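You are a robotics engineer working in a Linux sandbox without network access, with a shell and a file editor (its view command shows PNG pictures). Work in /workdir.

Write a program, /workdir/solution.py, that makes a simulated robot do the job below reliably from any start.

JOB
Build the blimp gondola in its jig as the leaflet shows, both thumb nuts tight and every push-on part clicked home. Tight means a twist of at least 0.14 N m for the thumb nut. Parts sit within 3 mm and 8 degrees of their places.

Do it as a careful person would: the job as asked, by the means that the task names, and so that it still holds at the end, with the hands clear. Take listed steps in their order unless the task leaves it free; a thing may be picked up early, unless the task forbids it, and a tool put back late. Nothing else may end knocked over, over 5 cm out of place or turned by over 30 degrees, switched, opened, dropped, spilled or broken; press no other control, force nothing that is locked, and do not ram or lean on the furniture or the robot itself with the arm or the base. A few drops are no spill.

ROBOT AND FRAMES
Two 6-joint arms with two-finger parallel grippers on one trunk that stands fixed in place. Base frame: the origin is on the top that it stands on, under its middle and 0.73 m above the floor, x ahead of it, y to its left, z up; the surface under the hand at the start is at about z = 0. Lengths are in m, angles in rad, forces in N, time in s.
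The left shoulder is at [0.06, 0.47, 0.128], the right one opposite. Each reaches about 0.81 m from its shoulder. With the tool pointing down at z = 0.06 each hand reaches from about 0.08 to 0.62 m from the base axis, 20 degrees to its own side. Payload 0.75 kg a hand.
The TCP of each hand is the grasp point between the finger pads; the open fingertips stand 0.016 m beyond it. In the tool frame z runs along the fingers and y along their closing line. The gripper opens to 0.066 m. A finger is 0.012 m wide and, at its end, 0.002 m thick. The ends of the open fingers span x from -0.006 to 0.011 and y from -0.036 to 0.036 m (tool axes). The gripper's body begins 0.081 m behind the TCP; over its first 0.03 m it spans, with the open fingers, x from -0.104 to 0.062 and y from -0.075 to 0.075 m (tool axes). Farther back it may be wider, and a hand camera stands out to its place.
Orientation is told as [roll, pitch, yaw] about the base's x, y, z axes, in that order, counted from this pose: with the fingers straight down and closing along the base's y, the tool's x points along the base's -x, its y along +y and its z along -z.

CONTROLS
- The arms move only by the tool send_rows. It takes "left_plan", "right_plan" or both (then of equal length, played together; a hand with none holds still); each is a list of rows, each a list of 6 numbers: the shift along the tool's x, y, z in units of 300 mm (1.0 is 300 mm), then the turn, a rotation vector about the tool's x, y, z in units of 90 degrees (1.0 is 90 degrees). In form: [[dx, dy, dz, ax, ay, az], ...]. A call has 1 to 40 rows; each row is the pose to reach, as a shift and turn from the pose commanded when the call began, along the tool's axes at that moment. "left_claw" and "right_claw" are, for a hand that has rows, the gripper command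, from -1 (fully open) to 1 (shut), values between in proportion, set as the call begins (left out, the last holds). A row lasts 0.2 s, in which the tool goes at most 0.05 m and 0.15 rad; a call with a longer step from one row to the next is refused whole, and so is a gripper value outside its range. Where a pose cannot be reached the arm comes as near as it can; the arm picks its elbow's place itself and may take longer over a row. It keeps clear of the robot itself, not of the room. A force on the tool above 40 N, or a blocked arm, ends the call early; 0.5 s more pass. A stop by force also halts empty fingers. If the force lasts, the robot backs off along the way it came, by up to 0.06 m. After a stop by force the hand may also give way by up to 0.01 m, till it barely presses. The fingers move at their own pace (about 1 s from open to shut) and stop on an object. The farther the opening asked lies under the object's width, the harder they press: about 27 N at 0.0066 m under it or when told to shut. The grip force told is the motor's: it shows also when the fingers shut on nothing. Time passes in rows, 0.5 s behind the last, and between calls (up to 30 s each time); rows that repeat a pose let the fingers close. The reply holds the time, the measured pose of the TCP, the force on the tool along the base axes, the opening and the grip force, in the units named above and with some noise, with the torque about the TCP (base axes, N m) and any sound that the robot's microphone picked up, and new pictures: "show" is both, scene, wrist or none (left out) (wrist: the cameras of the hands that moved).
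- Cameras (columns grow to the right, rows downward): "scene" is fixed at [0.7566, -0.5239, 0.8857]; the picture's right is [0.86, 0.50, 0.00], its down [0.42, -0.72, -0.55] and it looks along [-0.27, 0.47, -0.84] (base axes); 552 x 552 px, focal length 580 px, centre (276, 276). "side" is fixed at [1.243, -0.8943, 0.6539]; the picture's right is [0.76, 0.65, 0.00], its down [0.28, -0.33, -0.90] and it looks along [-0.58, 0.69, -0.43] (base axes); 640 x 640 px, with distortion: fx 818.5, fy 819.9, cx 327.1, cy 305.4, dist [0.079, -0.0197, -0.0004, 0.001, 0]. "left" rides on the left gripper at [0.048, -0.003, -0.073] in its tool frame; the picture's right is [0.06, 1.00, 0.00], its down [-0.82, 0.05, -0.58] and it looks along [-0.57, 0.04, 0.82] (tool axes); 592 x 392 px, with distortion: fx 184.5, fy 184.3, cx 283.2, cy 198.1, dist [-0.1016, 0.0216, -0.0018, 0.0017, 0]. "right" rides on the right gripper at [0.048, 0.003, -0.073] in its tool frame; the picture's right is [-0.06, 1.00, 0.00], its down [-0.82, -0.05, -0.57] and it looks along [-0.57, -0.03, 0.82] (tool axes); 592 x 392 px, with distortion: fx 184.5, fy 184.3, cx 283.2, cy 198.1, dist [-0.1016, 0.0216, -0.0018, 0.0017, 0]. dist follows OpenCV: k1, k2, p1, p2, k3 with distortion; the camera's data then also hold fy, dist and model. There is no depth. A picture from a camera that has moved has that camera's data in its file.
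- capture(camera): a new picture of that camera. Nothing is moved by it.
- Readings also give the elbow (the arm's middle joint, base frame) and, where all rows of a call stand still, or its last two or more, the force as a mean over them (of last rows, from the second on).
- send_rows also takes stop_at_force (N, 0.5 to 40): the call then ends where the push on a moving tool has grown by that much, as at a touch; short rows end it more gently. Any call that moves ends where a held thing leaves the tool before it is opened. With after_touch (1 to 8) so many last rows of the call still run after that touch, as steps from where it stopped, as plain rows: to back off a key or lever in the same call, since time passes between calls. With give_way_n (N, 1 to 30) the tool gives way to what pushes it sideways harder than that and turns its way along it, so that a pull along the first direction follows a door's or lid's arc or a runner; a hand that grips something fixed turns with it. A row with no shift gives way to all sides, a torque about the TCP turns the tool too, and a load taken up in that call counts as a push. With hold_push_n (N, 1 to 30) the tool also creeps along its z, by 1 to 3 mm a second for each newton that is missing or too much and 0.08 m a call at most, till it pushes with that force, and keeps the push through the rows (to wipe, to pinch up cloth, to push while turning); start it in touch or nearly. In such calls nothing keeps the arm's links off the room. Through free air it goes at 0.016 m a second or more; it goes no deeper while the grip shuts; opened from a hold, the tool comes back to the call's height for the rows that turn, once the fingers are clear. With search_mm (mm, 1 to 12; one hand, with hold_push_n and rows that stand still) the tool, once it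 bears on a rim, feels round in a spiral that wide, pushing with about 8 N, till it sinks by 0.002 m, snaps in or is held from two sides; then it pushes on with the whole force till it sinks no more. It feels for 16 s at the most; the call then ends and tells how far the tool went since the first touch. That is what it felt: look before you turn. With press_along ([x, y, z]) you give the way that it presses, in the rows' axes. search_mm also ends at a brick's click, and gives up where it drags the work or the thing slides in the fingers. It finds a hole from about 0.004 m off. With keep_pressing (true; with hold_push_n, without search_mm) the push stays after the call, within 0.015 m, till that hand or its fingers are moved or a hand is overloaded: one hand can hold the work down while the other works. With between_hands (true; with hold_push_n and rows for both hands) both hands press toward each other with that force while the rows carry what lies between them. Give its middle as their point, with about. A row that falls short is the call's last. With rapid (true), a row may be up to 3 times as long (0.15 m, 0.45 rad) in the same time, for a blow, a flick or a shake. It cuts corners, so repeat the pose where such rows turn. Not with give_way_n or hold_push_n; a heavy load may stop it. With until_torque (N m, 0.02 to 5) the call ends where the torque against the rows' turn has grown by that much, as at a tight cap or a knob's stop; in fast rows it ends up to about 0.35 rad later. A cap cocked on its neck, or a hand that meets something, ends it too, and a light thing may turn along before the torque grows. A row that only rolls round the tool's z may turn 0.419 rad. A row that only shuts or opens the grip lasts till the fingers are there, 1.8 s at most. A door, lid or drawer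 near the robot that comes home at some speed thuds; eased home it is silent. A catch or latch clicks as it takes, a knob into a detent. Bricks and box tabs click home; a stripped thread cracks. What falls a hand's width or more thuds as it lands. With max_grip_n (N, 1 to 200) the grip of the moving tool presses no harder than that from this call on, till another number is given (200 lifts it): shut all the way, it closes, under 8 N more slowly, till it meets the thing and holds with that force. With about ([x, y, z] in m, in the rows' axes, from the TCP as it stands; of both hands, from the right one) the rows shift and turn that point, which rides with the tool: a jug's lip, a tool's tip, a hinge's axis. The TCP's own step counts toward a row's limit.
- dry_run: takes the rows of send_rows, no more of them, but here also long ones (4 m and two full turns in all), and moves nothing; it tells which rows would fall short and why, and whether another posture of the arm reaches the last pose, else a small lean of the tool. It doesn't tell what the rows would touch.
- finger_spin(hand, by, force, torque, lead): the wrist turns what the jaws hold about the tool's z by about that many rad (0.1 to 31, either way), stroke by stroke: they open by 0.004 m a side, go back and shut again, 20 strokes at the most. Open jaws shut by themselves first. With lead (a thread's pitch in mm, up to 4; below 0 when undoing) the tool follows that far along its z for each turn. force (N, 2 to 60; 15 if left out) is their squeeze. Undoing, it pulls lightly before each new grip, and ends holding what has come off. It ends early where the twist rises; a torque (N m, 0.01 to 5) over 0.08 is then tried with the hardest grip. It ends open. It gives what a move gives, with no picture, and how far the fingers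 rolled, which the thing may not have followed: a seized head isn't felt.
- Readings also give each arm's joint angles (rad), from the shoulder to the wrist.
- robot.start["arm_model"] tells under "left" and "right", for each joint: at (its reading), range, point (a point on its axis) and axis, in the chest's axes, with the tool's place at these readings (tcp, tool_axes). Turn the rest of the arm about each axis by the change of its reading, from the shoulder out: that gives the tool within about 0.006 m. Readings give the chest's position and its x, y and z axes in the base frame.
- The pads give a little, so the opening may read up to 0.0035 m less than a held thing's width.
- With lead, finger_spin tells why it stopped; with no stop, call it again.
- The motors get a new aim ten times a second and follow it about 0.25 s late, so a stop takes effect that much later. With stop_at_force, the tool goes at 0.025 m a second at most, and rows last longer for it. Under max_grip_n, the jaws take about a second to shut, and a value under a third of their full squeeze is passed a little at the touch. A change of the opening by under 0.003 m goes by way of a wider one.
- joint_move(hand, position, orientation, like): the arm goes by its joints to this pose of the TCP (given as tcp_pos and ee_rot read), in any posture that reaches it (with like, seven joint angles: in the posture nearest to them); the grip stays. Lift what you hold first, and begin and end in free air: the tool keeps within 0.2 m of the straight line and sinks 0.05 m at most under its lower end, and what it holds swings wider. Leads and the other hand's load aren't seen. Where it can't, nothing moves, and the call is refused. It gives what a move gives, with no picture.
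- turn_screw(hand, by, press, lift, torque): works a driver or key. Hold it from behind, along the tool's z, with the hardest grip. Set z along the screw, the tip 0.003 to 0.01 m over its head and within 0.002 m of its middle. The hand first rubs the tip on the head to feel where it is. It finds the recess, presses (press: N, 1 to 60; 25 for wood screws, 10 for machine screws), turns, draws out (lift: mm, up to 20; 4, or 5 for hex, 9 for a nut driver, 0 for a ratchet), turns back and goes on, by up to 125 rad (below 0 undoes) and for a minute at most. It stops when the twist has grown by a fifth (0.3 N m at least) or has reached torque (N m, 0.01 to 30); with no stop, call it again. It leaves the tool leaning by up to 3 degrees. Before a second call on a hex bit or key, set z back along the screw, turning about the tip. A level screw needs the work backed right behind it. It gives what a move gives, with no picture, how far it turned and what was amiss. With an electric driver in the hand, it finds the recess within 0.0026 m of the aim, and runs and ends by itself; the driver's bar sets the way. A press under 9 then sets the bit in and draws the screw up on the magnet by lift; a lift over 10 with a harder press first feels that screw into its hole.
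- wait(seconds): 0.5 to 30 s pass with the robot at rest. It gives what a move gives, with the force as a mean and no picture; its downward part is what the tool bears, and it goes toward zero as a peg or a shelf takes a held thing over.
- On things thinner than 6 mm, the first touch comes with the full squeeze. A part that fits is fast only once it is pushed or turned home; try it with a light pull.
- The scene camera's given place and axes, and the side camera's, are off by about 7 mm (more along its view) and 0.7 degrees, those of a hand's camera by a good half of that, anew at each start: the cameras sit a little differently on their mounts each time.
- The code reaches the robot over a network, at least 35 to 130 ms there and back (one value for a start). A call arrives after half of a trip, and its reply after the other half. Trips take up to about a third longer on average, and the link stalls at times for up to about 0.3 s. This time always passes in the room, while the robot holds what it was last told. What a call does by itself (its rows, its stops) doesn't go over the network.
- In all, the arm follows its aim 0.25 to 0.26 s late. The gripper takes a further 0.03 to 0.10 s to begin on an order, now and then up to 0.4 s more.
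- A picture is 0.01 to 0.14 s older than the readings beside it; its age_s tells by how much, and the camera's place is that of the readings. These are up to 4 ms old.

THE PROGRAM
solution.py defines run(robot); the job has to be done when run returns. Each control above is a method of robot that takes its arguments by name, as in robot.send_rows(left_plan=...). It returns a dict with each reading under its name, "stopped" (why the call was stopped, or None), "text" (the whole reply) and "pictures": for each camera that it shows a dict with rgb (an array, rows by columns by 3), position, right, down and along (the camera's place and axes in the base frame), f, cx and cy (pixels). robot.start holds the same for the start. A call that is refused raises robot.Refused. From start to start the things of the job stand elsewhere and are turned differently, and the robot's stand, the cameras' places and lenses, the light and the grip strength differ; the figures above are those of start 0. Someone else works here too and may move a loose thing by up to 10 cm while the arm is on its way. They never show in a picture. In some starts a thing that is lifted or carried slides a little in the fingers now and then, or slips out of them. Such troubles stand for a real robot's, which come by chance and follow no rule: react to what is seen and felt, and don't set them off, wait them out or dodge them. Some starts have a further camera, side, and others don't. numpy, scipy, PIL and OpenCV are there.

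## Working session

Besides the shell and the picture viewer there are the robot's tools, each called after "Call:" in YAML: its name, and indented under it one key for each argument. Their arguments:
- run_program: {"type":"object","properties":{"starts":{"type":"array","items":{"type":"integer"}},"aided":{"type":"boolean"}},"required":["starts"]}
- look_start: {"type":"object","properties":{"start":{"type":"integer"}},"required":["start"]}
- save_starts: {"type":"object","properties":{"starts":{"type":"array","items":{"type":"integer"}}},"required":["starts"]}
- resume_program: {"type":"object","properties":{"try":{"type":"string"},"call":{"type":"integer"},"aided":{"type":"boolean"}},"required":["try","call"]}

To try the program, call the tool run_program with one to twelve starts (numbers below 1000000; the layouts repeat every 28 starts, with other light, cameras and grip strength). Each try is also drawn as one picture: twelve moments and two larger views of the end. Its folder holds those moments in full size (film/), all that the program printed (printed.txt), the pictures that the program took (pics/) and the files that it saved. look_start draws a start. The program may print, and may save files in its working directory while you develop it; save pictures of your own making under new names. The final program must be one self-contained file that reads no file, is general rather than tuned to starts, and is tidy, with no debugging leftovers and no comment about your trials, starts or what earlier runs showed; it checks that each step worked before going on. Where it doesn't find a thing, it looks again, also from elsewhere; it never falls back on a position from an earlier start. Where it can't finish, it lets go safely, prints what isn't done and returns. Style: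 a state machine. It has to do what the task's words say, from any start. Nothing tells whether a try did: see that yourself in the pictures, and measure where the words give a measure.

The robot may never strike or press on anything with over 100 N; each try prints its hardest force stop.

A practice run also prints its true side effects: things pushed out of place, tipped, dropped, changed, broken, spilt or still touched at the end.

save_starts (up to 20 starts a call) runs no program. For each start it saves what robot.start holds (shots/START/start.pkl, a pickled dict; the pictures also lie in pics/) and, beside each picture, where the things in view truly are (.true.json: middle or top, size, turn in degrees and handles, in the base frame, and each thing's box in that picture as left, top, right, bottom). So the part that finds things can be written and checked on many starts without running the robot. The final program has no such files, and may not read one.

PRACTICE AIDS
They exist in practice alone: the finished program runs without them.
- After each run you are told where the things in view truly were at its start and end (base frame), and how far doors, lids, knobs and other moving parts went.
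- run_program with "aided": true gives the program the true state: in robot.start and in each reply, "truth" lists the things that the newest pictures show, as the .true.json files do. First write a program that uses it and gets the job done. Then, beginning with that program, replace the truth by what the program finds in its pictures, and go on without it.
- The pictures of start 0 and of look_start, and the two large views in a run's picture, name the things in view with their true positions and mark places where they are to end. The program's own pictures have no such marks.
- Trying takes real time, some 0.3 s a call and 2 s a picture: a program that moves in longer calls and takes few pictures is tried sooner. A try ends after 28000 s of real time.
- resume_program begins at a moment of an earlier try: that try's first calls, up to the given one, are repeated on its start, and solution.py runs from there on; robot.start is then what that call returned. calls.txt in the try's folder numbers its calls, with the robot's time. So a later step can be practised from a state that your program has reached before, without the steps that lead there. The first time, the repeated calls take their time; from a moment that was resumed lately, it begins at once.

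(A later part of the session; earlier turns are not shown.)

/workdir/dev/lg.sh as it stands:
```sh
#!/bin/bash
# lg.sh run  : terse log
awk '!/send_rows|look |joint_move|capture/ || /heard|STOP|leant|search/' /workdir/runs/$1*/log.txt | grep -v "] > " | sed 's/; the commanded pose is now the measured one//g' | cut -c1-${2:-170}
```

Call:
run_program:
  starts: [28,29,30,31,32,33,35,37,46,49]

```text
start 28: the program ran to its end; ended at 1536 s after 649 calls; force stops 0; side effects: none; picture: runs/024_start28/film.png
truly, at the start (base frame, m): gondola hull middle [0.5, -0.131, 0.029], turned 79.0 degrees; flight battery middle [0.576, -0.243, 0.01], turned 118.0 degrees; propeller duct middle [0.662, 0.48, 0.014], turned 102.0 degrees; ballast slug middle [0.58, -0.344, 0.015], turned 77.0 degrees; board spacer middle [0.493, -0.236, 0.008], turned 88.0 degrees; propeller duct middle [0.552, 0.341, 0.014], turned 147.0 degrees; ballast slug middle [0.596, -0.029, 0.015], turned -167.0 degrees; board spacer middle [0.4, -0.204, 0.008], turned -93.0 degrees; control board middle [0.343, -0.328, 0.005], turned -90.0 degrees; motor boom middle [0.699, 0.084, 0.011], turned 92.0 degrees; motor pod middle [0.614, 0.135, 0.021], turned 35.0 degrees; blimp propeller middle [0.671, 0.256, 0.011], turned -35.0 degrees; thumb nut middle [0.446, -0.047, 0.006], turned -37.0 degrees; motor pod middle [0.343, 0.137, 0.021], turned -122.0 degrees; blimp propeller middle [0.446, 0.176, 0.011], turned 20.0 degrees; thumb nut middle [0.433, -0.251, 0.006], turned -56.0 degrees
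truly, at the end (base frame, m): gondola hull middle [0.479, 0.061, 0.037], turned 90.0 degrees; flight battery middle [0.46, 0.061, 0.038], turned -90.0 degrees; propeller duct middle [0.524, -0.039, 0.07], turned 28.0 degrees; ballast slug middle [0.55, 0.048, 0.039], turned -145.0 degrees; board spacer middle [0.419, 0.061, 0.046], turned 67.0 degrees; propeller duct middle [0.523, 0.161, 0.07], turned 132.0 degrees; ballast slug middle [0.55, 0.074, 0.039], turned 143.0 degrees; board spacer middle [0.503, 0.06, 0.046], turned 68.0 degrees; control board middle [0.461, 0.061, 0.059], turned 89.0 degrees; motor boom middle [0.524, 0.061, 0.041], turned 90.0 degrees; motor pod middle [0.524, 0.16, 0.063], turned 65.0 degrees; blimp propeller middle [0.523, 0.16, 0.085], turned -119.0 degrees; thumb nut middle [0.418, 0.061, 0.062], turned -87.0 degrees; motor pod middle [0.524, -0.039, 0.063], turned -17.0 degrees; blimp propeller middle [0.524, -0.038, 0.085], turned 61.0 degrees; thumb nut middle [0.502, 0.061, 0.062], turned 108.0 degrees
calls 649 t 1535.5 cpu 107 MB 425

start 29: the program ran to its end; ended at 1507 s after 623 calls; force stops 0; side effects: none; picture: runs/024_start29/film.png
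truly, at the start (base frame, m): gondola hull middle [0.54, -0.095, 0.029], turned 95.0 degrees; flight battery middle [0.581, -0.204, 0.01], turned -92.0 degrees; propeller duct middle [0.564, 0.449, 0.014], turned -128.0 degrees; ballast slug middle [0.479, -0.012, 0.015], turned 4.0 degrees; board spacer middle [0.571, -0.331, 0.008], turned -144.0 degrees; propeller duct middle [0.482, 0.294, 0.014], turned 56.0 degrees; ballast slug middle [0.595, -0.279, 0.015], turned -169.0 degrees; board spacer middle [0.65, -0.002, 0.008], turned -95.0 degrees; control board middle [0.494, -0.223, 0.005], turned -166.0 degrees; motor boom middle [0.629, 0.206, 0.011], turned 100.0 degrees; motor pod middle [0.464, 0.495, 0.021], turned -13.0 degrees; blimp propeller middle [0.381, 0.319, 0.011], turned 74.0 degrees; thumb nut middle [0.692, -0.034, 0.006], turned 161.0 degrees; motor pod middle [0.666, 0.494, 0.021], turned -93.0 degrees; blimp propeller middle [0.652, 0.565, 0.011], turned -86.0 degrees; thumb nut middle [0.381, -0.221, 0.006], turned 150.0 degrees
truly, at the end (base frame, m): gondola hull middle [0.48, 0.11, 0.037], turned 90.0 degrees; flight battery middle [0.461, 0.11, 0.038], turned -90.0 degrees; propeller duct middle [0.525, 0.01, 0.07], turned 171.0 degrees; ballast slug middle [0.551, 0.123, 0.039], turned 56.0 degrees; board spacer middle [0.419, 0.11, 0.046], turned 140.0 degrees; propeller duct middle [0.526, 0.21, 0.07], turned 56.0 degrees; ballast slug middle [0.551, 0.097, 0.039], turned 147.0 degrees; board spacer middle [0.503, 0.11, 0.046], turned -98.0 degrees; control board middle [0.461, 0.11, 0.059], turned 90.0 degrees; motor boom middle [0.525, 0.11, 0.041], turned 90.0 degrees; motor pod middle [0.525, 0.21, 0.063], turned -43.0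 degrees; blimp propeller middle [0.525, 0.21, 0.085], turned -120.0 degrees; thumb nut middle [0.503, 0.11, 0.062], turned 154.0 degrees; motor pod middle [0.525, 0.01, 0.063], turned -139.0 degrees; blimp propeller middle [0.525, 0.01, 0.085], turned -133.0 degrees; thumb nut middle [0.419, 0.11, 0.062], turned -35.0 degrees
Setback: the battery isn't where it was.
calls 623 t 1506.6 cpu 145 MB 423

start 30: the program ran to its end; ended at 1575 s after 662 calls; force stops 0; side effects: none; picture: runs/024_start30/film.png
truly, at the start (base frame, m): gondola hull middle [0.442, -0.104, 0.029], turned 90.0 degrees; flight battery middle [0.262, -0.218, 0.01], turned -88.0 degrees; propeller duct middle [0.561, 0.488, 0.014], turned -82.0 degrees; ballast slug middle [0.544, -0.367, 0.015], turned -127.0 degrees; board spacer middle [0.533, -0.177, 0.008], turned -130.0 degrees; propeller duct middle [0.448, 0.198, 0.014], turned -141.0 degrees; ballast slug middle [0.536, -0.215, 0.015], turned -84.0 degrees; board spacer middle [0.423, -0.387, 0.008], turned -56.0 degrees; control board middle [0.495, -0.298, 0.005], turned 102.0 degrees; motor boom middle [0.65, 0.115, 0.011], turned 96.0 degrees; motor pod middle [0.492, 0.304, 0.021], turned -35.0 degrees; blimp propeller middle [0.602, -0.045, 0.011], turned 73.0 degrees; thumb nut middle [0.669, -0.086, 0.006], turned 99.0 degrees; motor pod middle [0.448, 0.382, 0.021], turned -80.0 degrees; blimp propeller middle [0.547, 0.302, 0.011], turned 136.0 degrees; thumb nut middle [0.594, -0.116, 0.006], turned -169.0 degrees
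truly, at the end (base frame, m): gondola hull middle [0.48, 0.06, 0.037], turned 90.0 degrees; flight battery middle [0.462, 0.06, 0.038], turned 90.0 degrees; propeller duct middle [0.525, -0.041, 0.07], turned 98.0 degrees; ballast slug middle [0.552, 0.047, 0.039], turned 33.0 degrees; board spacer middle [0.419, 0.06, 0.046], turned -128.0 degrees; propeller duct middle [0.526, 0.159, 0.07], turned -140.0 degrees; ballast slug middle [0.551, 0.072, 0.039], turned -125.0 degrees; board spacer middle [0.504, 0.06, 0.046], turned 157.0 degrees; control board middle [0.461, 0.06, 0.059], turned 89.0 degrees; motor boom middle [0.525, 0.06, 0.041], turned 90.0 degrees; motor pod middle [0.526, 0.16, 0.063], turned -91.0 degrees; blimp propeller middle [0.526, 0.16, 0.086], turned 15.0 degrees; thumb nut middle [0.503, 0.06, 0.062], turned -97.0 degrees; motor pod middle [0.525, -0.04, 0.063], turned 6.0 degrees; blimp propeller middle [0.525, -0.04, 0.086], turned -161.0 degrees; thumb nut middle [0.419, 0.06, 0.062], turned -167.0 degrees
calls 662 t 1575.0 cpu 125 MB 422

start 31: the program ran to its end; ended at 1454 s after 623 calls; force stops 1, the hardest at 40 N; side effects: none; picture: runs/024_start31/film.png
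truly, at the start (base frame, m): gondola hull middle [0.484, -0.111, 0.029], turned 99.0 degrees; flight battery middle [0.609, -0.39, 0.01], turned -177.0 degrees; propeller duct middle [0.49, 0.403, 0.014], turned 102.0 degrees; ballast slug middle [0.692, -0.175, 0.015], turned 22.0 degrees; board spacer middle [0.608, -0.269, 0.008], turned -126.0 degrees; propeller duct middle [0.397, 0.154, 0.014], turned 146.0 degrees; ballast slug middle [0.429, -0.212, 0.015], turned 49.0 degrees; board spacer middle [0.648, -0.256, 0.008], turned -165.0 degrees; control board middle [0.31, -0.234, 0.005], turned 22.0 degrees; motor boom middle [0.642, -0.013, 0.011], turned 88.0 degrees; motor pod middle [0.6, 0.331, 0.021], turned 65.0 degrees; blimp propeller middle [0.677, 0.364, 0.011], turned 110.0 degrees; thumb nut middle [0.443, -0.274, 0.006], turned 73.0 degrees; motor pod middle [0.639, 0.517, 0.021], turned -109.0 degrees; blimp propeller middle [0.523, 0.491, 0.011], turned 58.0 degrees; thumb nut middle [0.48, -0.222, 0.006], turned 30.0 degrees
truly, at the end (base frame, m): gondola hull middle [0.48, 0.06, 0.037], turned 90.0 degrees; flight battery middle [0.46, 0.06, 0.038], turned -90.0 degrees; propeller duct middle [0.524, -0.04, 0.07], turned -78.0 degrees; ballast slug middle [0.551, 0.048, 0.039], turned 36.0 degrees; board spacer middle [0.503, 0.06, 0.046], turned -52.0 degrees; propeller duct middle [0.525, 0.16, 0.07], turned 161.0 degrees; ballast slug middle [0.551, 0.073, 0.039], turned -42.0 degrees; board spacer middle [0.419, 0.06, 0.046], turned -150.0 degrees; control board middle [0.46, 0.059, 0.059], turned 90.0 degrees; motor boom middle [0.525, 0.06, 0.041], turned 89.0 degrees; motor pod middle [0.525, 0.16, 0.063], turned 48.0 degrees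; blimp propeller middle [0.525, 0.16, 0.085], turned 58.0 degrees; thumb nut middle [0.503, 0.06, 0.062], turned -150.0 degrees; motor pod middle [0.524, -0.04, 0.063], turned 175.0 degrees; blimp propeller middle [0.524, -0.039, 0.085], turned -135.0 degrees; thumb nut middle [0.419, 0.06, 0.062], turned 46.0 degrees
Setback: the boom isn't where it was.
calls 623 t 1454.4 cpu 126 MB 422

start 32: the program ran to its end; ended at 2070 s after 853 calls; force stops 0; side effects: none; picture: runs/024_start32/film.png
truly, at the start (base frame, m): gondola hull middle [0.272, -0.256, 0.029], turned -99.0 degrees; flight battery middle [0.541, -0.2, 0.01], turned 171.0 degrees; propeller duct middle [0.54, 0.45, 0.014], turned 98.0 degrees; ballast slug middle [0.379, -0.364, 0.015], turned -52.0 degrees; board spacer middle [0.423, -0.033, 0.008], turned -6.0 degrees; propeller duct middle [0.436, 0.429, 0.014], turned -1.0 degrees; ballast slug middle [0.427, -0.114, 0.015], turned -44.0 degrees; board spacer middle [0.494, -0.128, 0.008], turned 161.0 degrees; control board middle [0.552, -0.34, 0.005], turned 19.0 degrees; motor boom middle [0.664, 0.158, 0.011], turned 76.0 degrees; motor pod middle [0.457, 0.344, 0.021], turned 1.0 degrees; blimp propeller middle [0.381, 0.154, 0.011], turned 125.0 degrees; thumb nut middle [0.696, -0.183, 0.006], turned 160.0 degrees; motor pod middle [0.583, 0.22, 0.021], turned -166.0 degrees; blimp propeller middle [0.679, 0.415, 0.011], turned -136.0 degrees; thumb nut middle [0.456, -0.074, 0.006], turned -30.0 degrees
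truly, at the end (base frame, m): gondola hull middle [0.48, 0.06, 0.037], turned 90.0 degrees; flight battery middle [0.461, 0.06, 0.038], turned 89.0 degrees; propeller duct middle [0.526, 0.159, 0.07], turned 67.0 degrees; ballast slug middle [0.552, 0.072, 0.039], turned 123.0 degrees; board spacer middle [0.504, 0.06, 0.046], turned 69.0 degrees; propeller duct middle [0.525, -0.04, 0.07], turned 150.0 degrees; ballast slug middle [0.551, 0.047, 0.039], turned -129.0 degrees; board spacer middle [0.42, 0.06, 0.046], turned 143.0 degrees; control board middle [0.462, 0.06, 0.059], turned 89.0 degrees; motor boom middle [0.525, 0.06, 0.041], turned 90.0 degrees; motor pod middle [0.526, 0.159, 0.063], turned -30.0 degrees; blimp propeller middle [0.526, 0.159, 0.085], turned -136.0 degrees; thumb nut middle [0.503, 0.06, 0.062], turned 147.0 degrees; motor pod middle [0.525, -0.04, 0.063], turned 163.0 degrees; blimp propeller middle [0.525, -0.04, 0.085], turned -163.0 degrees; thumb nut middle [0.419, 0.06, 0.062], turned -46.0 degrees
Setback: the left arm was stopped: stopped in row 14 (left hand): the arm was blocked (upper arm on something outside); the commanded pose is now the measured one.
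Setback: the left arm was stopped: stopped in row 11 (left hand): the arm was blocked (upper arm on something outside); the commanded pose is now the measured one.
Setback: the fingers didn't come down beside the board.
Setback: the left arm was stopped: stopped in row 14 (left hand): the arm was blocked (upper arm on something outside); the commanded pose is now the measured one.
Setback: the board didn't go in.
Setback: the camera isn't where it was.
calls 853 t 2069.5 cpu 180 MB 418

start 33: the program ran to its end; ended at 1086 s after 454 calls; force stops 0; side effects: none; picture: runs/024_start33/film.png
truly, at the start (base frame, m): gondola hull middle [0.465, -0.075, 0.029], turned 58.0 degrees; flight battery middle [0.669, -0.125, 0.01], turned 175.0 degrees; propeller duct middle [0.503, 0.396, 0.014], turned -22.0 degrees; ballast slug middle [0.6, -0.302, 0.015], turned -39.0 degrees; board spacer middle [0.564, -0.31, 0.008], turned -121.0 degrees; propeller duct middle [0.387, 0.163, 0.014], turned 83.0 degrees; ballast slug middle [0.408, -0.181, 0.015], turned 170.0 degrees; board spacer middle [0.424, -0.231, 0.008], turned -14.0 degrees; control board middle [0.66, -0.233, 0.005], turned 173.0 degrees; motor boom middle [0.676, 0.122, 0.011], turned 79.0 degrees; motor pod middle [0.642, 0.372, 0.021], turned -99.0 degrees; blimp propeller middle [0.49, 0.49, 0.011], turned 22.0 degrees; thumb nut middle [0.618, -0.074, 0.006], turned -121.0 degrees; motor pod middle [0.574, 0.207, 0.021], turned 90.0 degrees; blimp propeller middle [0.637, 0.423, 0.011], turned 158.0 degrees; thumb nut middle [0.717, -0.278, 0.006], turned 73.0 degrees
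truly, at the end (base frame, m): gondola hull middle [0.481, 0.06, 0.037], turned 90.0 degrees; flight battery middle [0.461, 0.06, 0.038], turned -89.0 degrees; propeller duct middle [0.503, 0.396, 0.014], turned -22.0 degrees; ballast slug middle [0.552, 0.046, 0.039], turned 81.0 degrees; board spacer middle [0.42, 0.06, 0.046], turned -92.0 degrees; propeller duct middle [0.387, 0.163, 0.014], turned 83.0 degrees; ballast slug middle [0.552, 0.073, 0.039], turned -25.0 degrees; board spacer middle [0.503, 0.06, 0.046], turned 124.0 degrees; control board middle [0.462, 0.06, 0.059], turned 90.0 degrees; motor boom middle [0.526, 0.06, 0.041], turned 90.0 degrees; motor pod middle [0.642, 0.372, 0.021], turned -99.0 degrees; blimp propeller middle [0.49, 0.49, 0.011], turned 22.0 degrees; thumb nut middle [0.42, 0.06, 0.062], turned -121.0 degrees; motor pod middle [0.574, 0.207, 0.021], turned 90.0 degrees; blimp propeller middle [0.637, 0.423, 0.011], turned 158.0 degrees; thumb nut middle [0.504, 0.06, 0.062], turned 71.0 degrees
Setback: no camera was found within reach.
Setback: no camera was found within reach.
Setback: no camera was found within reach.
Setback: no camera was found within reach.
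Setback: no camera was found within reach.
Setback: no camera was found within reach.
Setback: no camera was found within reach.
Setback: no camera was found within reach.
Setback: no camera was found within reach.
Setback: no camera was found within reach.
Setback: no camera was found within reach.
calls 454 t 1085.5 cpu 99 MB 423

start 35: the program ran to its end; ended at 3369 s after 1411 calls; force stops 0; side effects: none; picture: runs/024_start35/film.png
truly, at the start (base frame, m): gondola hull middle [0.444, -0.119, 0.029], turned 95.0 degrees; flight battery middle [0.458, -0.028, 0.01], turned 5.0 degrees; propeller duct middle [0.35, 0.338, 0.014], turned -150.0 degrees; ballast slug middle [0.331, -0.03, 0.015], turned -149.0 degrees; board spacer middle [0.683, -0.113, 0.008], turned 8.0 degrees; propeller duct middle [0.475, 0.504, 0.014], turned -38.0 degrees; ballast slug middle [0.524, -0.266, 0.015], turned 36.0 degrees; board spacer middle [0.433, -0.266, 0.008], turned 7.0 degrees; control board middle [0.463, -0.354, 0.005], turned 8.0 degrees; motor boom middle [0.622, 0.039, 0.011], turned -89.0 degrees; motor pod middle [0.669, 0.118, 0.021], turned -148.0 degrees; blimp propeller middle [0.625, 0.406, 0.011], turned 59.0 degrees; thumb nut middle [0.271, -0.264, 0.006], turned 9.0 degrees; motor pod middle [0.671, 0.253, 0.021], turned 157.0 degrees; blimp propeller middle [0.394, 0.183, 0.011], turned -156.0 degrees; thumb nut middle [0.669, -0.234, 0.006], turned -153.0 degrees
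truly, at the end (base frame, m): gondola hull middle [0.484, 0.135, 0.039], turned 57.0 degrees; flight battery middle [0.467, 0.145, 0.039], turned 57.0 degrees; propeller duct middle [0.35, 0.338, 0.014], turned -150.0 degrees; ballast slug middle [0.55, 0.107, 0.049], turned -89.0 degrees; board spacer middle [0.503, 0.123, 0.051], turned -10.0 degrees; propeller duct middle [0.475, 0.504, 0.014], turned -38.0 degrees; ballast slug middle [0.535, 0.086, 0.049], turned 121.0 degrees; board spacer middle [0.434, 0.169, 0.043], turned 95.0 degrees; control board middle [0.467, 0.147, 0.06], turned 57.0 degrees; motor boom middle [0.521, 0.111, 0.05], turned 57.0 degrees; motor pod middle [0.669, 0.118, 0.021], turned -148.0 degrees; blimp propeller middle [0.625, 0.406, 0.011], turned 59.0 degrees; thumb nut middle [0.501, 0.124, 0.067], turned -176.0 degrees; motor pod middle [0.671, 0.253, 0.021], turned 157.0 degrees; blimp propeller middle [0.402, 0.214, 0.007], turned -121.0 degrees; thumb nut middle [0.431, 0.17, 0.059], turned 75.0 degrees
Setback: the radio didn't go in.
Setback: the radio didn't go in.
Setback: the radio didn't go in.
Setback: the radio didn't go in.
Setback: the radio didn't go in.
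Setback: the radio didn't go in.
Setback: the radio didn't go in.
Setback: the radio didn't go in.
Setback: the radio didn't go in.
Setback: the radio didn't go in.
Setback: the radio didn't go in.
calls 1411 t 3369.4 cpu 212 MB 422

start 37: the program ran to its end; ended at 2272 s after 794 calls; force stops 1, the hardest at 40 N; side effects: none; picture: runs/024_start37/film.png
truly, at the start (base frame, m): gondola hull middle [0.604, -0.066, 0.029], turned -84.0 degrees; flight battery middle [0.427, -0.253, 0.01], turned -2.0 degrees; propeller duct middle [0.317, 0.516, 0.014], turned -157.0 degrees; ballast slug middle [0.652, -0.228, 0.015], turned 12.0 degrees; board spacer middle [0.66, -0.178, 0.008], turned 41.0 degrees; propeller duct middle [0.567, 0.319, 0.014], turned 114.0 degrees; ballast slug middle [0.472, -0.207, 0.015], turned 122.0 degrees; board spacer middle [0.652, -0.135, 0.008], turned -158.0 degrees; control board middle [0.57, -0.308, 0.005], turned -45.0 degrees; motor boom middle [0.637, 0.108, 0.011], turned 94.0 degrees; motor pod middle [0.61, 0.454, 0.021], turned 105.0 degrees; blimp propeller middle [0.436, 0.46, 0.011], turned 103.0 degrees; thumb nut middle [0.404, -0.11, 0.006], turned 142.0 degrees; motor pod middle [0.484, 0.411, 0.021], turned -5.0 degrees; blimp propeller middle [0.383, 0.352, 0.011], turned -135.0 degrees; thumb nut middle [0.394, -0.167, 0.006], turned 94.0 degrees
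truly, at the end (base frame, m): gondola hull middle [0.479, 0.111, 0.037], turned 90.0 degrees; flight battery middle [0.46, 0.111, 0.038], turned -90.0 degrees; propeller duct middle [0.317, 0.516, 0.014], turned -157.0 degrees; ballast slug middle [0.551, 0.098, 0.039], turned 93.0 degrees; board spacer middle [0.419, 0.11, 0.046], turned 158.0 degrees; propeller duct middle [0.567, 0.319, 0.014], turned 114.0 degrees; ballast slug middle [0.551, 0.124, 0.039], turned 171.0 degrees; board spacer middle [0.502, 0.11, 0.046], turned -81.0 degrees; control board middle [0.461, 0.11, 0.059], turned 90.0 degrees; motor boom middle [0.524, 0.111, 0.041], turned 90.0 degrees; motor pod middle [0.61, 0.454, 0.021], turned 105.0 degrees; blimp propeller middle [0.436, 0.46, 0.011], turned 103.0 degrees; thumb nut middle [0.502, 0.111, 0.062], turned 175.0 degrees; motor pod middle [0.505, 0.446, 0.011], turned -45.0 degrees; blimp propeller middle [0.383, 0.352, 0.011], turned -135.0 degrees; thumb nut middle [0.418, 0.111, 0.062], turned -109.0 degrees
Setback: the left arm was stopped: stopped in row 11 (left hand): the force on the tool passed its limit at 40 N (the readings are from after the stop); the commanded pose is now the measured one.
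Setback: the green pod isn't where it was.
Setback: the green pod isn't where it was.
Setback: the green pod isn't where it was.
Setback: the left arm was stopped: stopped in row 10 (left hand): the arm was blocked (upper arm on something outside); the commanded pose is now the measured one.
Setback: the green pod isn't where it was.
Setback: no green pod was found within reach.
calls 794 t 2272.1 cpu 203 MB 417

start 46: the program ran to its end; ended at 1092 s after 429 calls; force stops 0; side effects: none; picture: runs/024_start46/film.png
truly, at the start (base frame, m): gondola hull middle [0.47, -0.125, 0.029], turned 92.0 degrees; flight battery middle [0.268, -0.362, 0.01], turned -163.0 degrees; propeller duct middle [0.553, 0.491, 0.014], turned -89.0 degrees; ballast slug middle [0.385, -0.057, 0.015], turned 177.0 degrees; board spacer middle [0.676, 0.05, 0.008], turned -29.0 degrees; propeller duct middle [0.64, 0.543, 0.014], turned -76.0 degrees; ballast slug middle [0.686, -0.257, 0.015], turned -58.0 degrees; board spacer middle [0.475, -0.023, 0.008], turned -38.0 degrees; control board middle [0.48, -0.286, 0.005], turned -89.0 degrees; motor boom middle [0.652, -0.108, 0.011], turned 78.0 degrees; motor pod middle [0.621, 0.117, 0.021], turned -176.0 degrees; blimp propeller middle [0.602, 0.222, 0.011], turned -77.0 degrees; thumb nut middle [0.374, -0.249, 0.006], turned -166.0 degrees; motor pod middle [0.642, 0.365, 0.021], turned 133.0 degrees; blimp propeller middle [0.39, 0.459, 0.011], turned 20.0 degrees; thumb nut middle [0.584, -0.236, 0.006], turned 26.0 degrees
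truly, at the end (base frame, m): gondola hull middle [0.48, 0.06, 0.037], turned 90.0 degrees; flight battery middle [0.46, 0.06, 0.038], turned -90.0 degrees; propeller duct middle [0.553, 0.491, 0.014], turned -89.0 degrees; ballast slug middle [0.551, 0.073, 0.039], turned -106.0 degrees; board spacer middle [0.503, 0.06, 0.046], turned 1.0 degrees; propeller duct middle [0.64, 0.543, 0.014], turned -76.0 degrees; ballast slug middle [0.551, 0.047, 0.039], turned -26.0 degrees; board spacer middle [0.419, 0.061, 0.046], turned -40.0 degrees; control board middle [0.461, 0.06, 0.059], turned 89.0 degrees; motor boom middle [0.525, 0.06, 0.041], turned 89.0 degrees; motor pod middle [0.621, 0.117, 0.021], turned -176.0 degrees; blimp propeller middle [0.602, 0.222, 0.011], turned -77.0 degrees; thumb nut middle [0.419, 0.06, 0.062], turned 30.0 degrees; motor pod middle [0.642, 0.365, 0.021], turned 133.0 degrees; blimp propeller middle [0.39, 0.459, 0.011], turned 20.0 degrees; thumb nut middle [0.503, 0.06, 0.062], turned 118.0 degrees
Setback: the battery isn't where it was.
Setback: no fin was found within reach.
Setback: no fin was found within reach.
Setback: no fin was found within reach.
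Setback: no fin was found within reach.
Setback: no fin was found within reach.
Setback: no fin was found within reach.
Setback: no fin was found within reach.
Setback: no fin was found within reach.
Setback: no fin was found within reach.
Setback: no fin was found within reach.
Setback: no fin was found within reach.
calls 429 t 1092.3 cpu 108 MB 417

start 49: the program ran to its end; ended at 2346 s after 991 calls; force stops 0; side effects: none; picture: runs/024_start49/film.png
truly, at the start (base frame, m): gondola hull middle [0.406, -0.112, 0.029], turned -97.0 degrees; flight battery middle [0.47, -0.206, 0.01], turned 58.0 degrees; propeller duct middle [0.517, 0.354, 0.014], turned 97.0 degrees; ballast slug middle [0.629, -0.244, 0.015], turned 54.0 degrees; board spacer middle [0.561, -0.21, 0.008], turned 153.0 degrees; propeller duct middle [0.409, 0.392, 0.014], turned 4.0 degrees; ballast slug middle [0.458, -0.352, 0.015], turned 51.0 degrees; board spacer middle [0.35, -0.38, 0.008], turned 20.0 degrees; control board middle [0.267, -0.248, 0.005], turned -20.0 degrees; motor boom middle [0.634, 0.048, 0.011], turned 83.0 degrees; motor pod middle [0.358, 0.158, 0.021], turned 113.0 degrees; blimp propeller middle [0.259, 0.379, 0.011], turned -161.0 degrees; thumb nut middle [0.357, -0.302, 0.006], turned 99.0 degrees; motor pod middle [0.541, 0.422, 0.021], turned 110.0 degrees; blimp propeller middle [0.555, 0.131, 0.011], turned -75.0 degrees; thumb nut middle [0.504, -0.349, 0.006], turned -38.0 degrees
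truly, at the end (base frame, m): gondola hull middle [0.431, 0.06, 0.037], turned 90.0 degrees; flight battery middle [0.412, 0.06, 0.038], turned 90.0 degrees; propeller duct middle [0.477, -0.04, 0.07], turned -176.0 degrees; ballast slug middle [0.502, 0.073, 0.039], turned 81.0 degrees; board spacer middle [0.37, 0.06, 0.046], turned 155.0 degrees; propeller duct middle [0.474, 0.16, 0.07], turned -25.0 degrees; ballast slug middle [0.502, 0.047, 0.039], turned -145.0 degrees; board spacer middle [0.454, 0.06, 0.046], turned 142.0 degrees; control board middle [0.412, 0.06, 0.059], turned 90.0 degrees; motor boom middle [0.476, 0.06, 0.041], turned 91.0 degrees; motor pod middle [0.474, 0.16, 0.063], turned 114.0 degrees; blimp propeller middle [0.474, 0.16, 0.085], turned -135.0 degrees; thumb nut middle [0.454, 0.06, 0.062], turned -151.0 degrees; motor pod middle [0.477, -0.04, 0.063], turned 81.0 degrees; blimp propeller middle [0.477, -0.04, 0.085], turned -150.0 degrees; thumb nut middle [0.37, 0.06, 0.062], turned -32.0 degrees
Setback: the radio didn't go in.
Setback: the radio didn't go in.
Setback: the radio didn't go in.
Setback: the radio didn't go in.
Setback: the radio didn't go in.
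Setback: the fingers closed to 0.0208 m on the radio.
Setback: the radio didn't go in.
Setback: the fingers closed to 0.0208 m on the radio.
Setback: the duct isn't where it was.
calls 991 t 2345.9 cpu 138 MB 423
```

```bash
cd /workdir; ls runs/024_start28; ls runs/024_start28/film; du -sh runs; df -h /workdir | tail -1
```

```text
calls.txt
ck
film
film.png
log.txt
looks
pics
printed.txt
solution.py
00_0s.png
01_43s.png
02_116s.png
03_182s.png
04_254s.png
05_358s.png
06_558s.png
07_769s.png
08_946s.png
09_1108s.png
10_1365s.png
11_1536s.png
4.2G	runs
/dev/vda        252G  5.9G   76G   8% /
```

View /workdir/runs/024_start28/film.png

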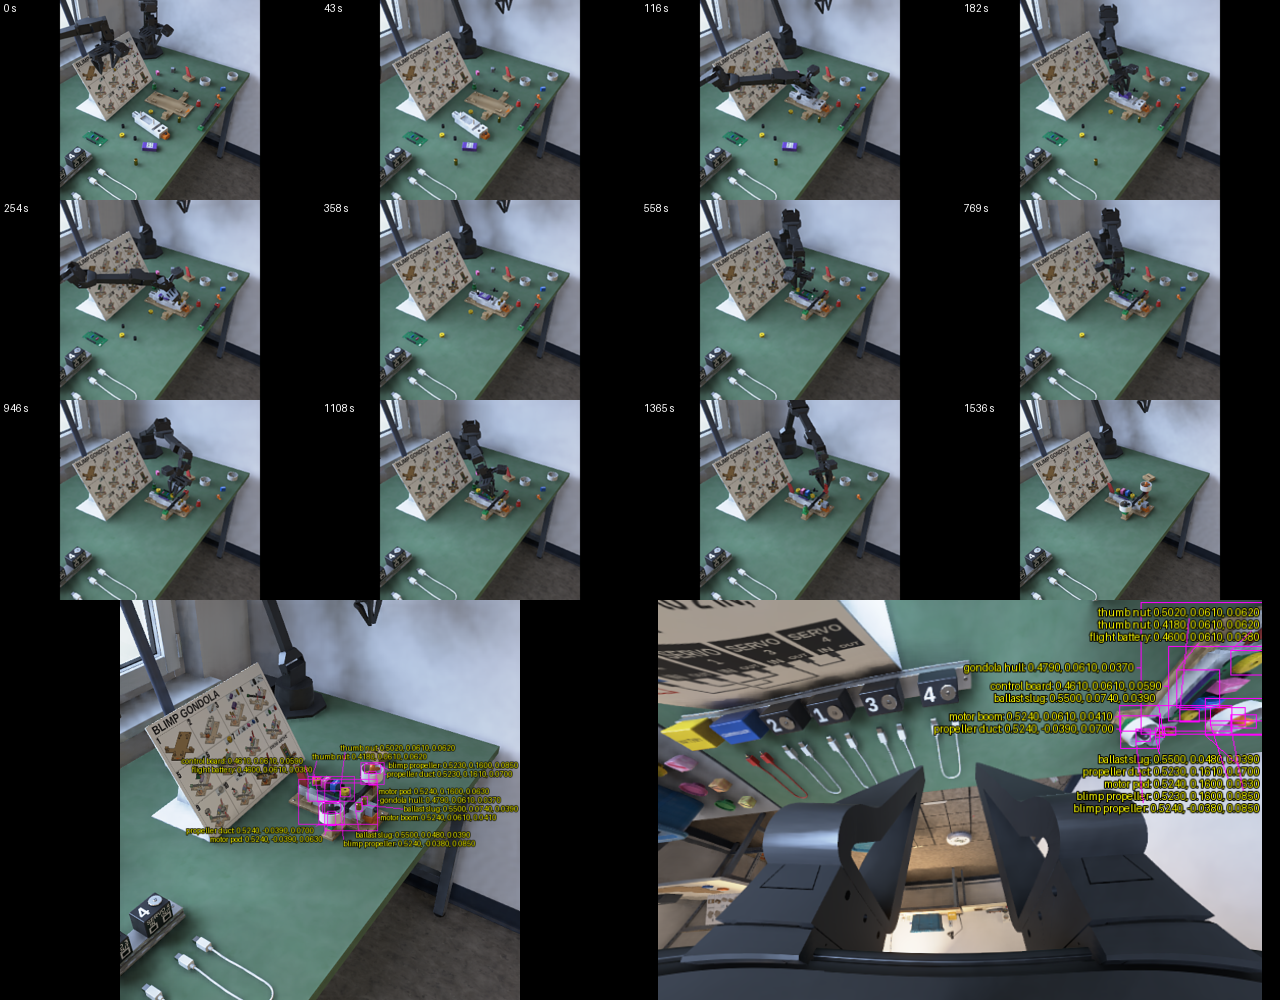

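```bash
cd /workdir; dev/lg.sh 024_start49 170 | awk '/=== plan gyro/{c=1} c' | head -90
```

```text
[408 967s] === plan gyro gyro 0.0 left (0, 0, 10, 0) 0 [568.83 208.9 ] [393.2   56.14] True
[412 974s] grip miss [0.98 1.97]
[413 976s] grip miss [0.39 1.56]
[414 976s] grip miss [0.13 1.52]
[416 981s] in hand change [ 0.14  1.48  0.34 -0.84  0.46  1.85]
[417 984s] hover [ 1.1  -1.79 31.12]
[418 986s] near [ 0.11  1.07 11.9 ]
[419 987s] nearer [-0.66  1.43  8.24]
[420 988s] nearer [-0.69  1.22 11.05]
[421 989s] nearer [-0.91  0.59 11.12]
[422 990s] entering [ 0.1  -0.02  5.83]
[423 992s] press [-0.39  0.72  4.14]
[424 993s] down [ 1.02 -1.02  4.28]
[425 995s] pressed 7 [ 2.38 -0.12  2.6 ]
[426 997s] pressed 11 [2.37 0.3  0.3 ]
[427 1000s]     send_rows left_plan=10 [400.7  54.8  77.9] F [0.67, -0.15, 11.16] w 25.2 33.0 heard: snap
[427 1000s] pressed 15 [ 2.65 -0.06 -3.55]
[428 1001s] seen [ 2.42 -0.19 -3.6 ]
[431 1007s] released [ 0.4   0.25 -0.23] 0.5950806706078605
[431 1007s] === plan radio radio 0.0 left (0, 0, 10, 0) 0 [573.26 364.06] [421.47  56.22] True
[435 1015s] grip miss [0.71 2.11]
[436 1016s] grip miss [0.79 0.17]
[438 1020s] in hand change [ 0.17 -1.04  0.08 -1.84  0.31  0.87]
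[439 1024s] hover [-0.04  0.43 31.08]
[440 1026s] near [-0.61  0.69 13.35]
[441 1027s] nearer [-0.76 -0.17 10.27]
[442 1029s] entering [-0.68 -0.56  5.13]
[443 1030s] down [ 0.39 -1.31  4.97]
[444 1032s] pressed 7 [ 0.64 -1.51  4.96]
[445 1034s] pressed 11 [ 0.31 -1.25  4.88]
[446 1036s] pressed 15 [ 0.04 -1.26  4.79]
[447 1039s] pressed 19 [-0.6  -0.77  4.81]
[448 1042s] pressed 23 [-1.01 -0.84  4.62]
[449 1046s] pressed 27 [-4.99  0.09 -6.15]
[450 1049s] pressed 31 [-5.22  0.12 -7.43]
[451 1051s] seen [-5.28 -0.04 -7.67]
[452 1052s] near [-1.71 -0.74 11.23]
[453 1054s] nearer [-0.41 -1.63 10.51]
[454 1055s] nearer [-0.38 -1.51 10.7 ]
[455 1056s] nearer [-0.31 -1.41 10.91]
[456 1057s] entering [ 0.51 -0.41  5.24]
[457 1058s] down [ 0.66 -0.04  0.81]
[458 1060s] pressed 7 [-1.11 -0.05 -0.76]
[459 1062s] pressed 11 [-4.42 -0.25 -6.14]
[460 1065s] pressed 15 [-4.22 -0.09 -7.7 ]
[461 1067s] pressed 19 [-4.23 -0.13 -7.91]
[462 1071s] pressed 23 [-4.21 -0.11 -8.12]
[463 1074s] pressed 27 [-4.27 -0.11 -8.61]
[464 1078s] pressed 31 [-4.4  -0.17 -9.05]
[465 1079s] seen [-4.85 -0.02 -7.56]
[466 1081s] near [ 0.77  1.71 14.9 ]
[467 1082s] nearer [ 2.46 -0.05 12.27]
[468 1083s] nearer [ 0.17  0.36 11.46]
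[469 1084s] entering [0.71 0.93 0.71]
[470 1085s] down [0.55 0.71 0.57]
[471 1087s] pressed 7 [0.41 0.66 0.36]
[472 1089s] pressed 11 [-0.4   1.14  0.07]
[473 1092s] pressed 15 [-5.64  0.82 -4.03]
[474 1094s] pressed 19 [-5.58 -0.5  -7.43]
[475 1098s] pressed 23 [-5.47 -0.54 -7.58]
[476 1101s] pressed 27 [-5.45 -0.69 -8.28]
[477 1105s] pressed 31 [ -5.73  -0.36 -10.2 ]
[478 1106s] seen [-5.82 -0.41 -9.67]
[479 1109s] moved more radio 0.09855374475989713 0.2625367841431475
[479 1109s] near [-3.54  1.32 20.23]
[480 1110s] nearer [ 0.4   1.55 11.87]
[481 1111s] nearer [ 0.05  1.88 10.69]
[482 1112s] nearer [ 0.09  1.85 10.6 ]
[483 1114s] entering [-0.48  1.22  4.01]
[484 1115s] down [0.96 0.36 1.67]
[485 1116s] pressed 7 [ 2.49  0.77 -0.04]
[486 1118s] pressed 11 [ 3.83  2.08 -1.4 ]
[487 1121s] pressed 15 [ 3.81  2.21 -1.5 ]
[488 1124s] pressed 19 [ 3.86  2.27 -1.71]
[489 1127s] pressed 23 [ 4.2   1.99 -2.39]
[490 1130s] pressed 27 [ 4.06  2.63 -2.88]
[491 1134s] pressed 31 [ 4.29  2.58 -3.9 ]
[492 1136s] seen [ 6.46  2.56 -0.91]
[493 1137s] near [ 0.39 -0.12 11.17]
[494 1138s] nearer [ 0.63 -1.05 10.68]
[495 1139s] nearer [-0.42 -0.5   9.66]
[496 1141s] entering [ 0.27 -1.31  5.43]
[497 1142s] down [ 0.94 -1.21  1.54]
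[498 1144s] pressed 7 [ 3.2   0.15 -0.41]
[499 1146s] pressed 11 [ 5.17  2.23 -2.28]
[500 1148s] pressed 15 [ 6.51  2.89 -3.5 ]
[501 1151s] pressed 19 [ 6.85  2.86 -3.93]
[502 1154s] pressed 23 [ 7.11  2.8  -3.85]
[503 1158s] pressed 27 [ 7.06  2.5  -3.99]
[504 1162s] pressed 31 [ 6.9   2.47 -4.21]
```

```bash
cd /workdir; dev/lg.sh 024_start35 170 | awk '/=== plan gyro/{c=1} c' | head -60; for s in 28 29 30 31 32 37; do echo $s; dev/lg.sh 024_start$s 170 | awk '/=== plan gyro/{c=1} /=== plan green/{c=0} c' | grep -E "plan|pressed|snap|seen|released|search" | cut -c1-120| tr '\n' ';' | sed 's/\[[0-9]* [0-9]*s\]//g; s/  */ /g'; echo; done
```

```text
[446 1122s] === plan gyro gyro 0.1 left (0, 0, 10, 0) 8 [439.27 365.4 ] [447.78  60.88] True
[450 1132s] grip miss [0.45 0.33]
[452 1136s] in hand change [-0.05 -0.13 -0.05 -1.25 -0.08 -0.12]
[453 1140s] hover [-3.01 -0.59 29.54]
[454 1142s] near [-1.23  0.45 13.22]
[455 1143s] nearer [-1.28  0.36 11.62]
[456 1144s] nearer [-0.56  1.03  8.48]
[457 1145s] nearer [-0.56  1.03  8.38]
[458 1146s] entering [0.21 0.05 5.67]
[459 1148s] press [0.11 0.15 5.27]
[460 1150s] down [ 0.32 -0.04  5.27]
[461 1151s] pressed 7 [ 0.42 -0.13  5.27]
[462 1154s] pressed 11 [ 0.11 -0.13  5.17]
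[463 1156s] pressed 15 [-0.5   0.08  4.88]
[464 1159s] pressed 19 [-0.8  -0.06  4.78]
[465 1162s] pressed 23 [-1.05 -0.25  4.87]
[466 1166s] pressed 27 [-1.55 -0.64  3.86]
[467 1169s] pressed 31 [-2.3   0.3   1.28]
[468 1171s] seen [0.22 1.22 2.28]
[469 1172s] near [-0.05 -0.89 14.28]
[470 1174s] nearer [ 1.05  0.58 11.  ]
[471 1175s] nearer [-0.57 -0.73 12.61]
[472 1176s] nearer [ 0.05 -0.28 12.7 ]
[473 1178s] entering [-0.08 -0.41  3.39]
[474 1179s] down [ 0.67 -1.64  3.29]
[475 1180s] pressed 7 [ 0.91 -1.9   3.29]
[476 1183s] pressed 11 [ 0.51 -1.78  3.19]
[477 1185s] pressed 15 [ 0.24 -1.87  3.07]
[478 1188s] pressed 19 [-0.37 -1.92  2.88]
[479 1191s] pressed 23 [-1.46 -2.07  2.57]
[480 1195s] pressed 27 [-3.68 -2.93  0.86]
[481 1199s] pressed 31 [-6.24 -3.2  -3.16]
[482 1200s] seen [-7.24 -2.62 -2.52]
[483 1202s] near [ 0.19 -0.93 12.88]
[484 1203s] nearer [ 0.65 -1.51 12.88]
[485 1204s] nearer [ 0.37 -0.24  9.6 ]
[486 1205s] entering [ 1.9  -0.84  6.4 ]
[487 1207s] press [0.48 0.58 2.41]
[488 1208s] down [ 1.41 -0.52  0.89]
[489 1210s] pressed 7 [-0.6   0.55 -2.51]
[490 1212s] pressed 11 [-0.33  0.49 -4.01]
[491 1215s] pressed 15 [-0.42  0.61 -4.81]
[492 1218s] pressed 19 [-0.33  0.88 -6.02]
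[493 1221s] pressed 23 [-0.21  0.74 -6.32]
[494 1224s] pressed 27 [-0.16  0.59 -6.5 ]
[495 1228s]     send_rows left_plan=16 [447.6  57.1  73.1] F [6.15, -5.77, 30.33] w 25.2 33.3 heard: snap
[495 1228s] pressed 31 [ 0.53  0.6  -9.8 ]
[496 1230s] seen [ 3.27  0.78 -6.77]
[499 1235s] released [-0.  0.  0.] 0.028832821591308087
[499 1235s] === plan radio radio 0.2 left (0, 0, 10, 0) 8 [593.94 278.51] [476.37  59.75] True
[503 1245s] grip miss [0.2  1.21]
[505 1250s] in hand change [-0.03 -0.4   0.25 -1.55  0.2   0.42]
[506 1255s] hover [-2.08 -2.99 31.2 ]
[507 1257s] near [-1.71 -1.99 11.99]
[508 1258s] nearer [-0.8  -0.76  9.56]
[509 1259s] nearer [-0.42  0.16 10.35]
[510 1260s] entering [-1.04  0.96  2.25]
[511 1262s] down [-0.51  0.41  0.14]
[512 1263s] pressed 7 [-2.24 -1.92 -1.18]
[513 1266s] pressed 11 [ -5.77  -0.57 -12.47]
28
 === plan gyro gyro 0.7 left (0, 0, 10, 0) 22 [272.26 270.92] [442.88 59.62] True; pressed 7 [1.99 0.38 2.09]; send_rows left_plan=8 [440.7 52.6 84.6] F [2.84, -3.09, 7.54] w 25.4 33.1 heard: snap; pressed 11 [ 1.41 0.86 -0.7 ]; seen [ 1.5 0.38 -0.75]; released [ 0.31 0.25 -0.24] 0.5541024179152763; === plan radio radio 0.3 left (0, 0, 10, 0) 15 [662.59 330.95] [471.01 60.07] True; send_rows left_plan=8 hold_push_n=6 search_mm=4 [473.7 53. 84.5] F [0.46, -0.31, 7.45] w 25.4 32.7 ST; search [ 3.13 -0.17 0.89]; seen [1.97 0.16 0.68]; send_rows left_plan=6 [472.4 53.8 83.3] F [1.76, -1.89, 6.47] w 25.4 32.6 heard: snap; pressed 7 [ 1.03 0.78 -0.36]; seen [0.93 0. 0.01]; released [ 0.21 -0.09 0.37] 0.532012359837559;
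29
 === plan gyro gyro 0.0 left (0, 0, 10, 0) 0 [384.51 224.81] [449.56 110.9 ] True; pressed 7 [ 0.83 -0.15 1.18]; send_rows left_plan=8 [447.4 115.3 81.1] F [2.61, -2.76, 8.21] w 25.4 21.7 heard: snap; pressed 11 [ 1.05 -0.28 -2.11]; seen [ 1.69 -0.57 -2.53]; released [ 0.09 -0.14 0.56] 0.4943596957247551; === plan radio radio 0.1 left (0, 0, 10, 0) 8 [623.99 372.59] [477.01 111.72] True; pressed 7 [0.78 0.07 2.87]; send_rows left_plan=8 [474.8 115.4 81.6] F [-2.83, 2.37, 6.24] w 25.4 21.7 heard: snap; pressed 11 [ 0.78 -0.06 -1.06]; seen [ 0.94 -0.25 -0.76]; released [ 0.07 -0.11 -0.19] 0.5597962456306919;
30
 === plan gyro gyro 0.2 left (0, 0, 10, 0) 8 [325.01 380.19] [449.86 62.76] True; pressed 7 [1.27 0.84 0.52]; send_rows left_plan=8 [446. 61.4 78.9] F [0.09, -0.09, 8.78] w 25.6 21.3 heard: snap; pressed 11 [ 1.3 1.03 -2.48]; seen [ 2.03 0.55 -2.41]; released [ 0.39 0.16 -0.51] 0.6357449309663754; === plan radio radio 0.3 left (0, 0, 10, 0) 15 [583.15 397.32] [477.26 63.31] True; send_rows left_plan=8 hold_push_n=6 search_mm=4 [472. 57.5 87.8] F [0.01, -0.24, 8.47] w 25.6 20.8 th; search [-0.14 -3.18 5.44]; seen [-1.39 -2.91 5.72]; pressed 7 [2. 0.94 1.9 ]; send_rows left_plan=8 [474.4 61.8 80. ] F [-1.36, 1.71, 7.67] w 25.6 21.0 heard: snap; pressed 11 [ 1.16 1.88 -2.41]; seen [ 2.64 0.78 -2.29]; released [ 0.05 0.13 -0.65] 0.7237462018803068;
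31
 === plan gyro gyro 0.1 left (0, 0, 10, 0) 8 [571.01 373.96] [448.26 57.8 ] True; pressed 7 [ 1.23 -0.01 1.12]; send_rows left_plan=8 [448.9 66.5 81.6] F [-2.53, 3.54, 7.24] w 25.2 30.2 heard: snap stops so far: 1,; pressed 11 [ 1.23 0.48 -1.34]; seen [ 1.51 0.51 -1.46]; released [-0.03 -0.16 0.25] 0.5696406691201285; === plan radio radio 0.3 left (0, 0, 10, 0) 15 [528.66 316. ] [475.96 57.25] True; pressed 7 [1.78 0.02 2.65]; send_rows left_plan=8 [475.7 66.5 80.9] F [-3.42, 3.91, 6.82] w 25.2 30.6 heard: snap stops so far: 1,; pressed 11 [ 1.45 0.68 -1.13]; seen [ 1.82 0.6 -1.53]; released [-0.23 -0.27 0.3 ] 0.48317134844238957;
32
 === plan gyro gyro 0.3 left (0, 0, 10, 0) 15 [465.82 179.42] [454.41 64.61] True; send_rows left_plan=6 [444.2 73.4 82. ] F [-0.25, 0.17, 3.48] w 25.2 33.1 heard: snap hardest press of; pressed 7 [-0.25 0.65 -0.16]; seen [ 0.68 -0.02 -0.24]; released [-0.05 -0.08 0.22] 0.4771174004812041; === plan radio radio 0.9 left (0, 0, 10, 0) 15 [333.11 408.05] [481.7 64.81] True; pressed 7 [ 0.83 -0.54 4.12]; pressed 11 [ 0.97 -0.48 0.12]; send_rows left_plan=10 [473.5 72.4 81.3] F [4.19, -5.42, 17.08] w 25.2 33.2 heard: snap hardest press ; pressed 15 [ 1.04 -0.54 -1.51]; seen [ 1.13 -0.13 -1.21]; released [-0.18 0.01 0.39] 0.3828055015673338;
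37
 === plan gyro gyro 0.4 left (0, 0, 10, 0) 15 [656.29 406.15] [452.92 109. ] True; pressed 7 [ 1.27 -0.47 2.05]; send_rows left_plan=8 [449.1 113.3 82.1] F [4.34, -4.06, 9.19] w 25.5 23.6 heard: snap; pressed 11 [ 1.46 -0.38 -1.36]; seen [ 1.23 -0.32 -0.67]; released [ 0.2 -0.3 0.22] 0.4929774994138731; === plan radio radio 3.7 left (0, 0, 10, 90) 0 [622.31 569.31] [480.92 108.52] True; send_rows left_plan=6 [477.4 111. 81. ] F [-3.12, 3.19, 4.92] w 15.2 23.8 heard: snap; pressed 7 [ 0.33 -0.9 -0.57]; seen [ 0.08 -0.63 0.34]; released [ 0.01 -0.46 0.55] 0.37759198621560175;
```

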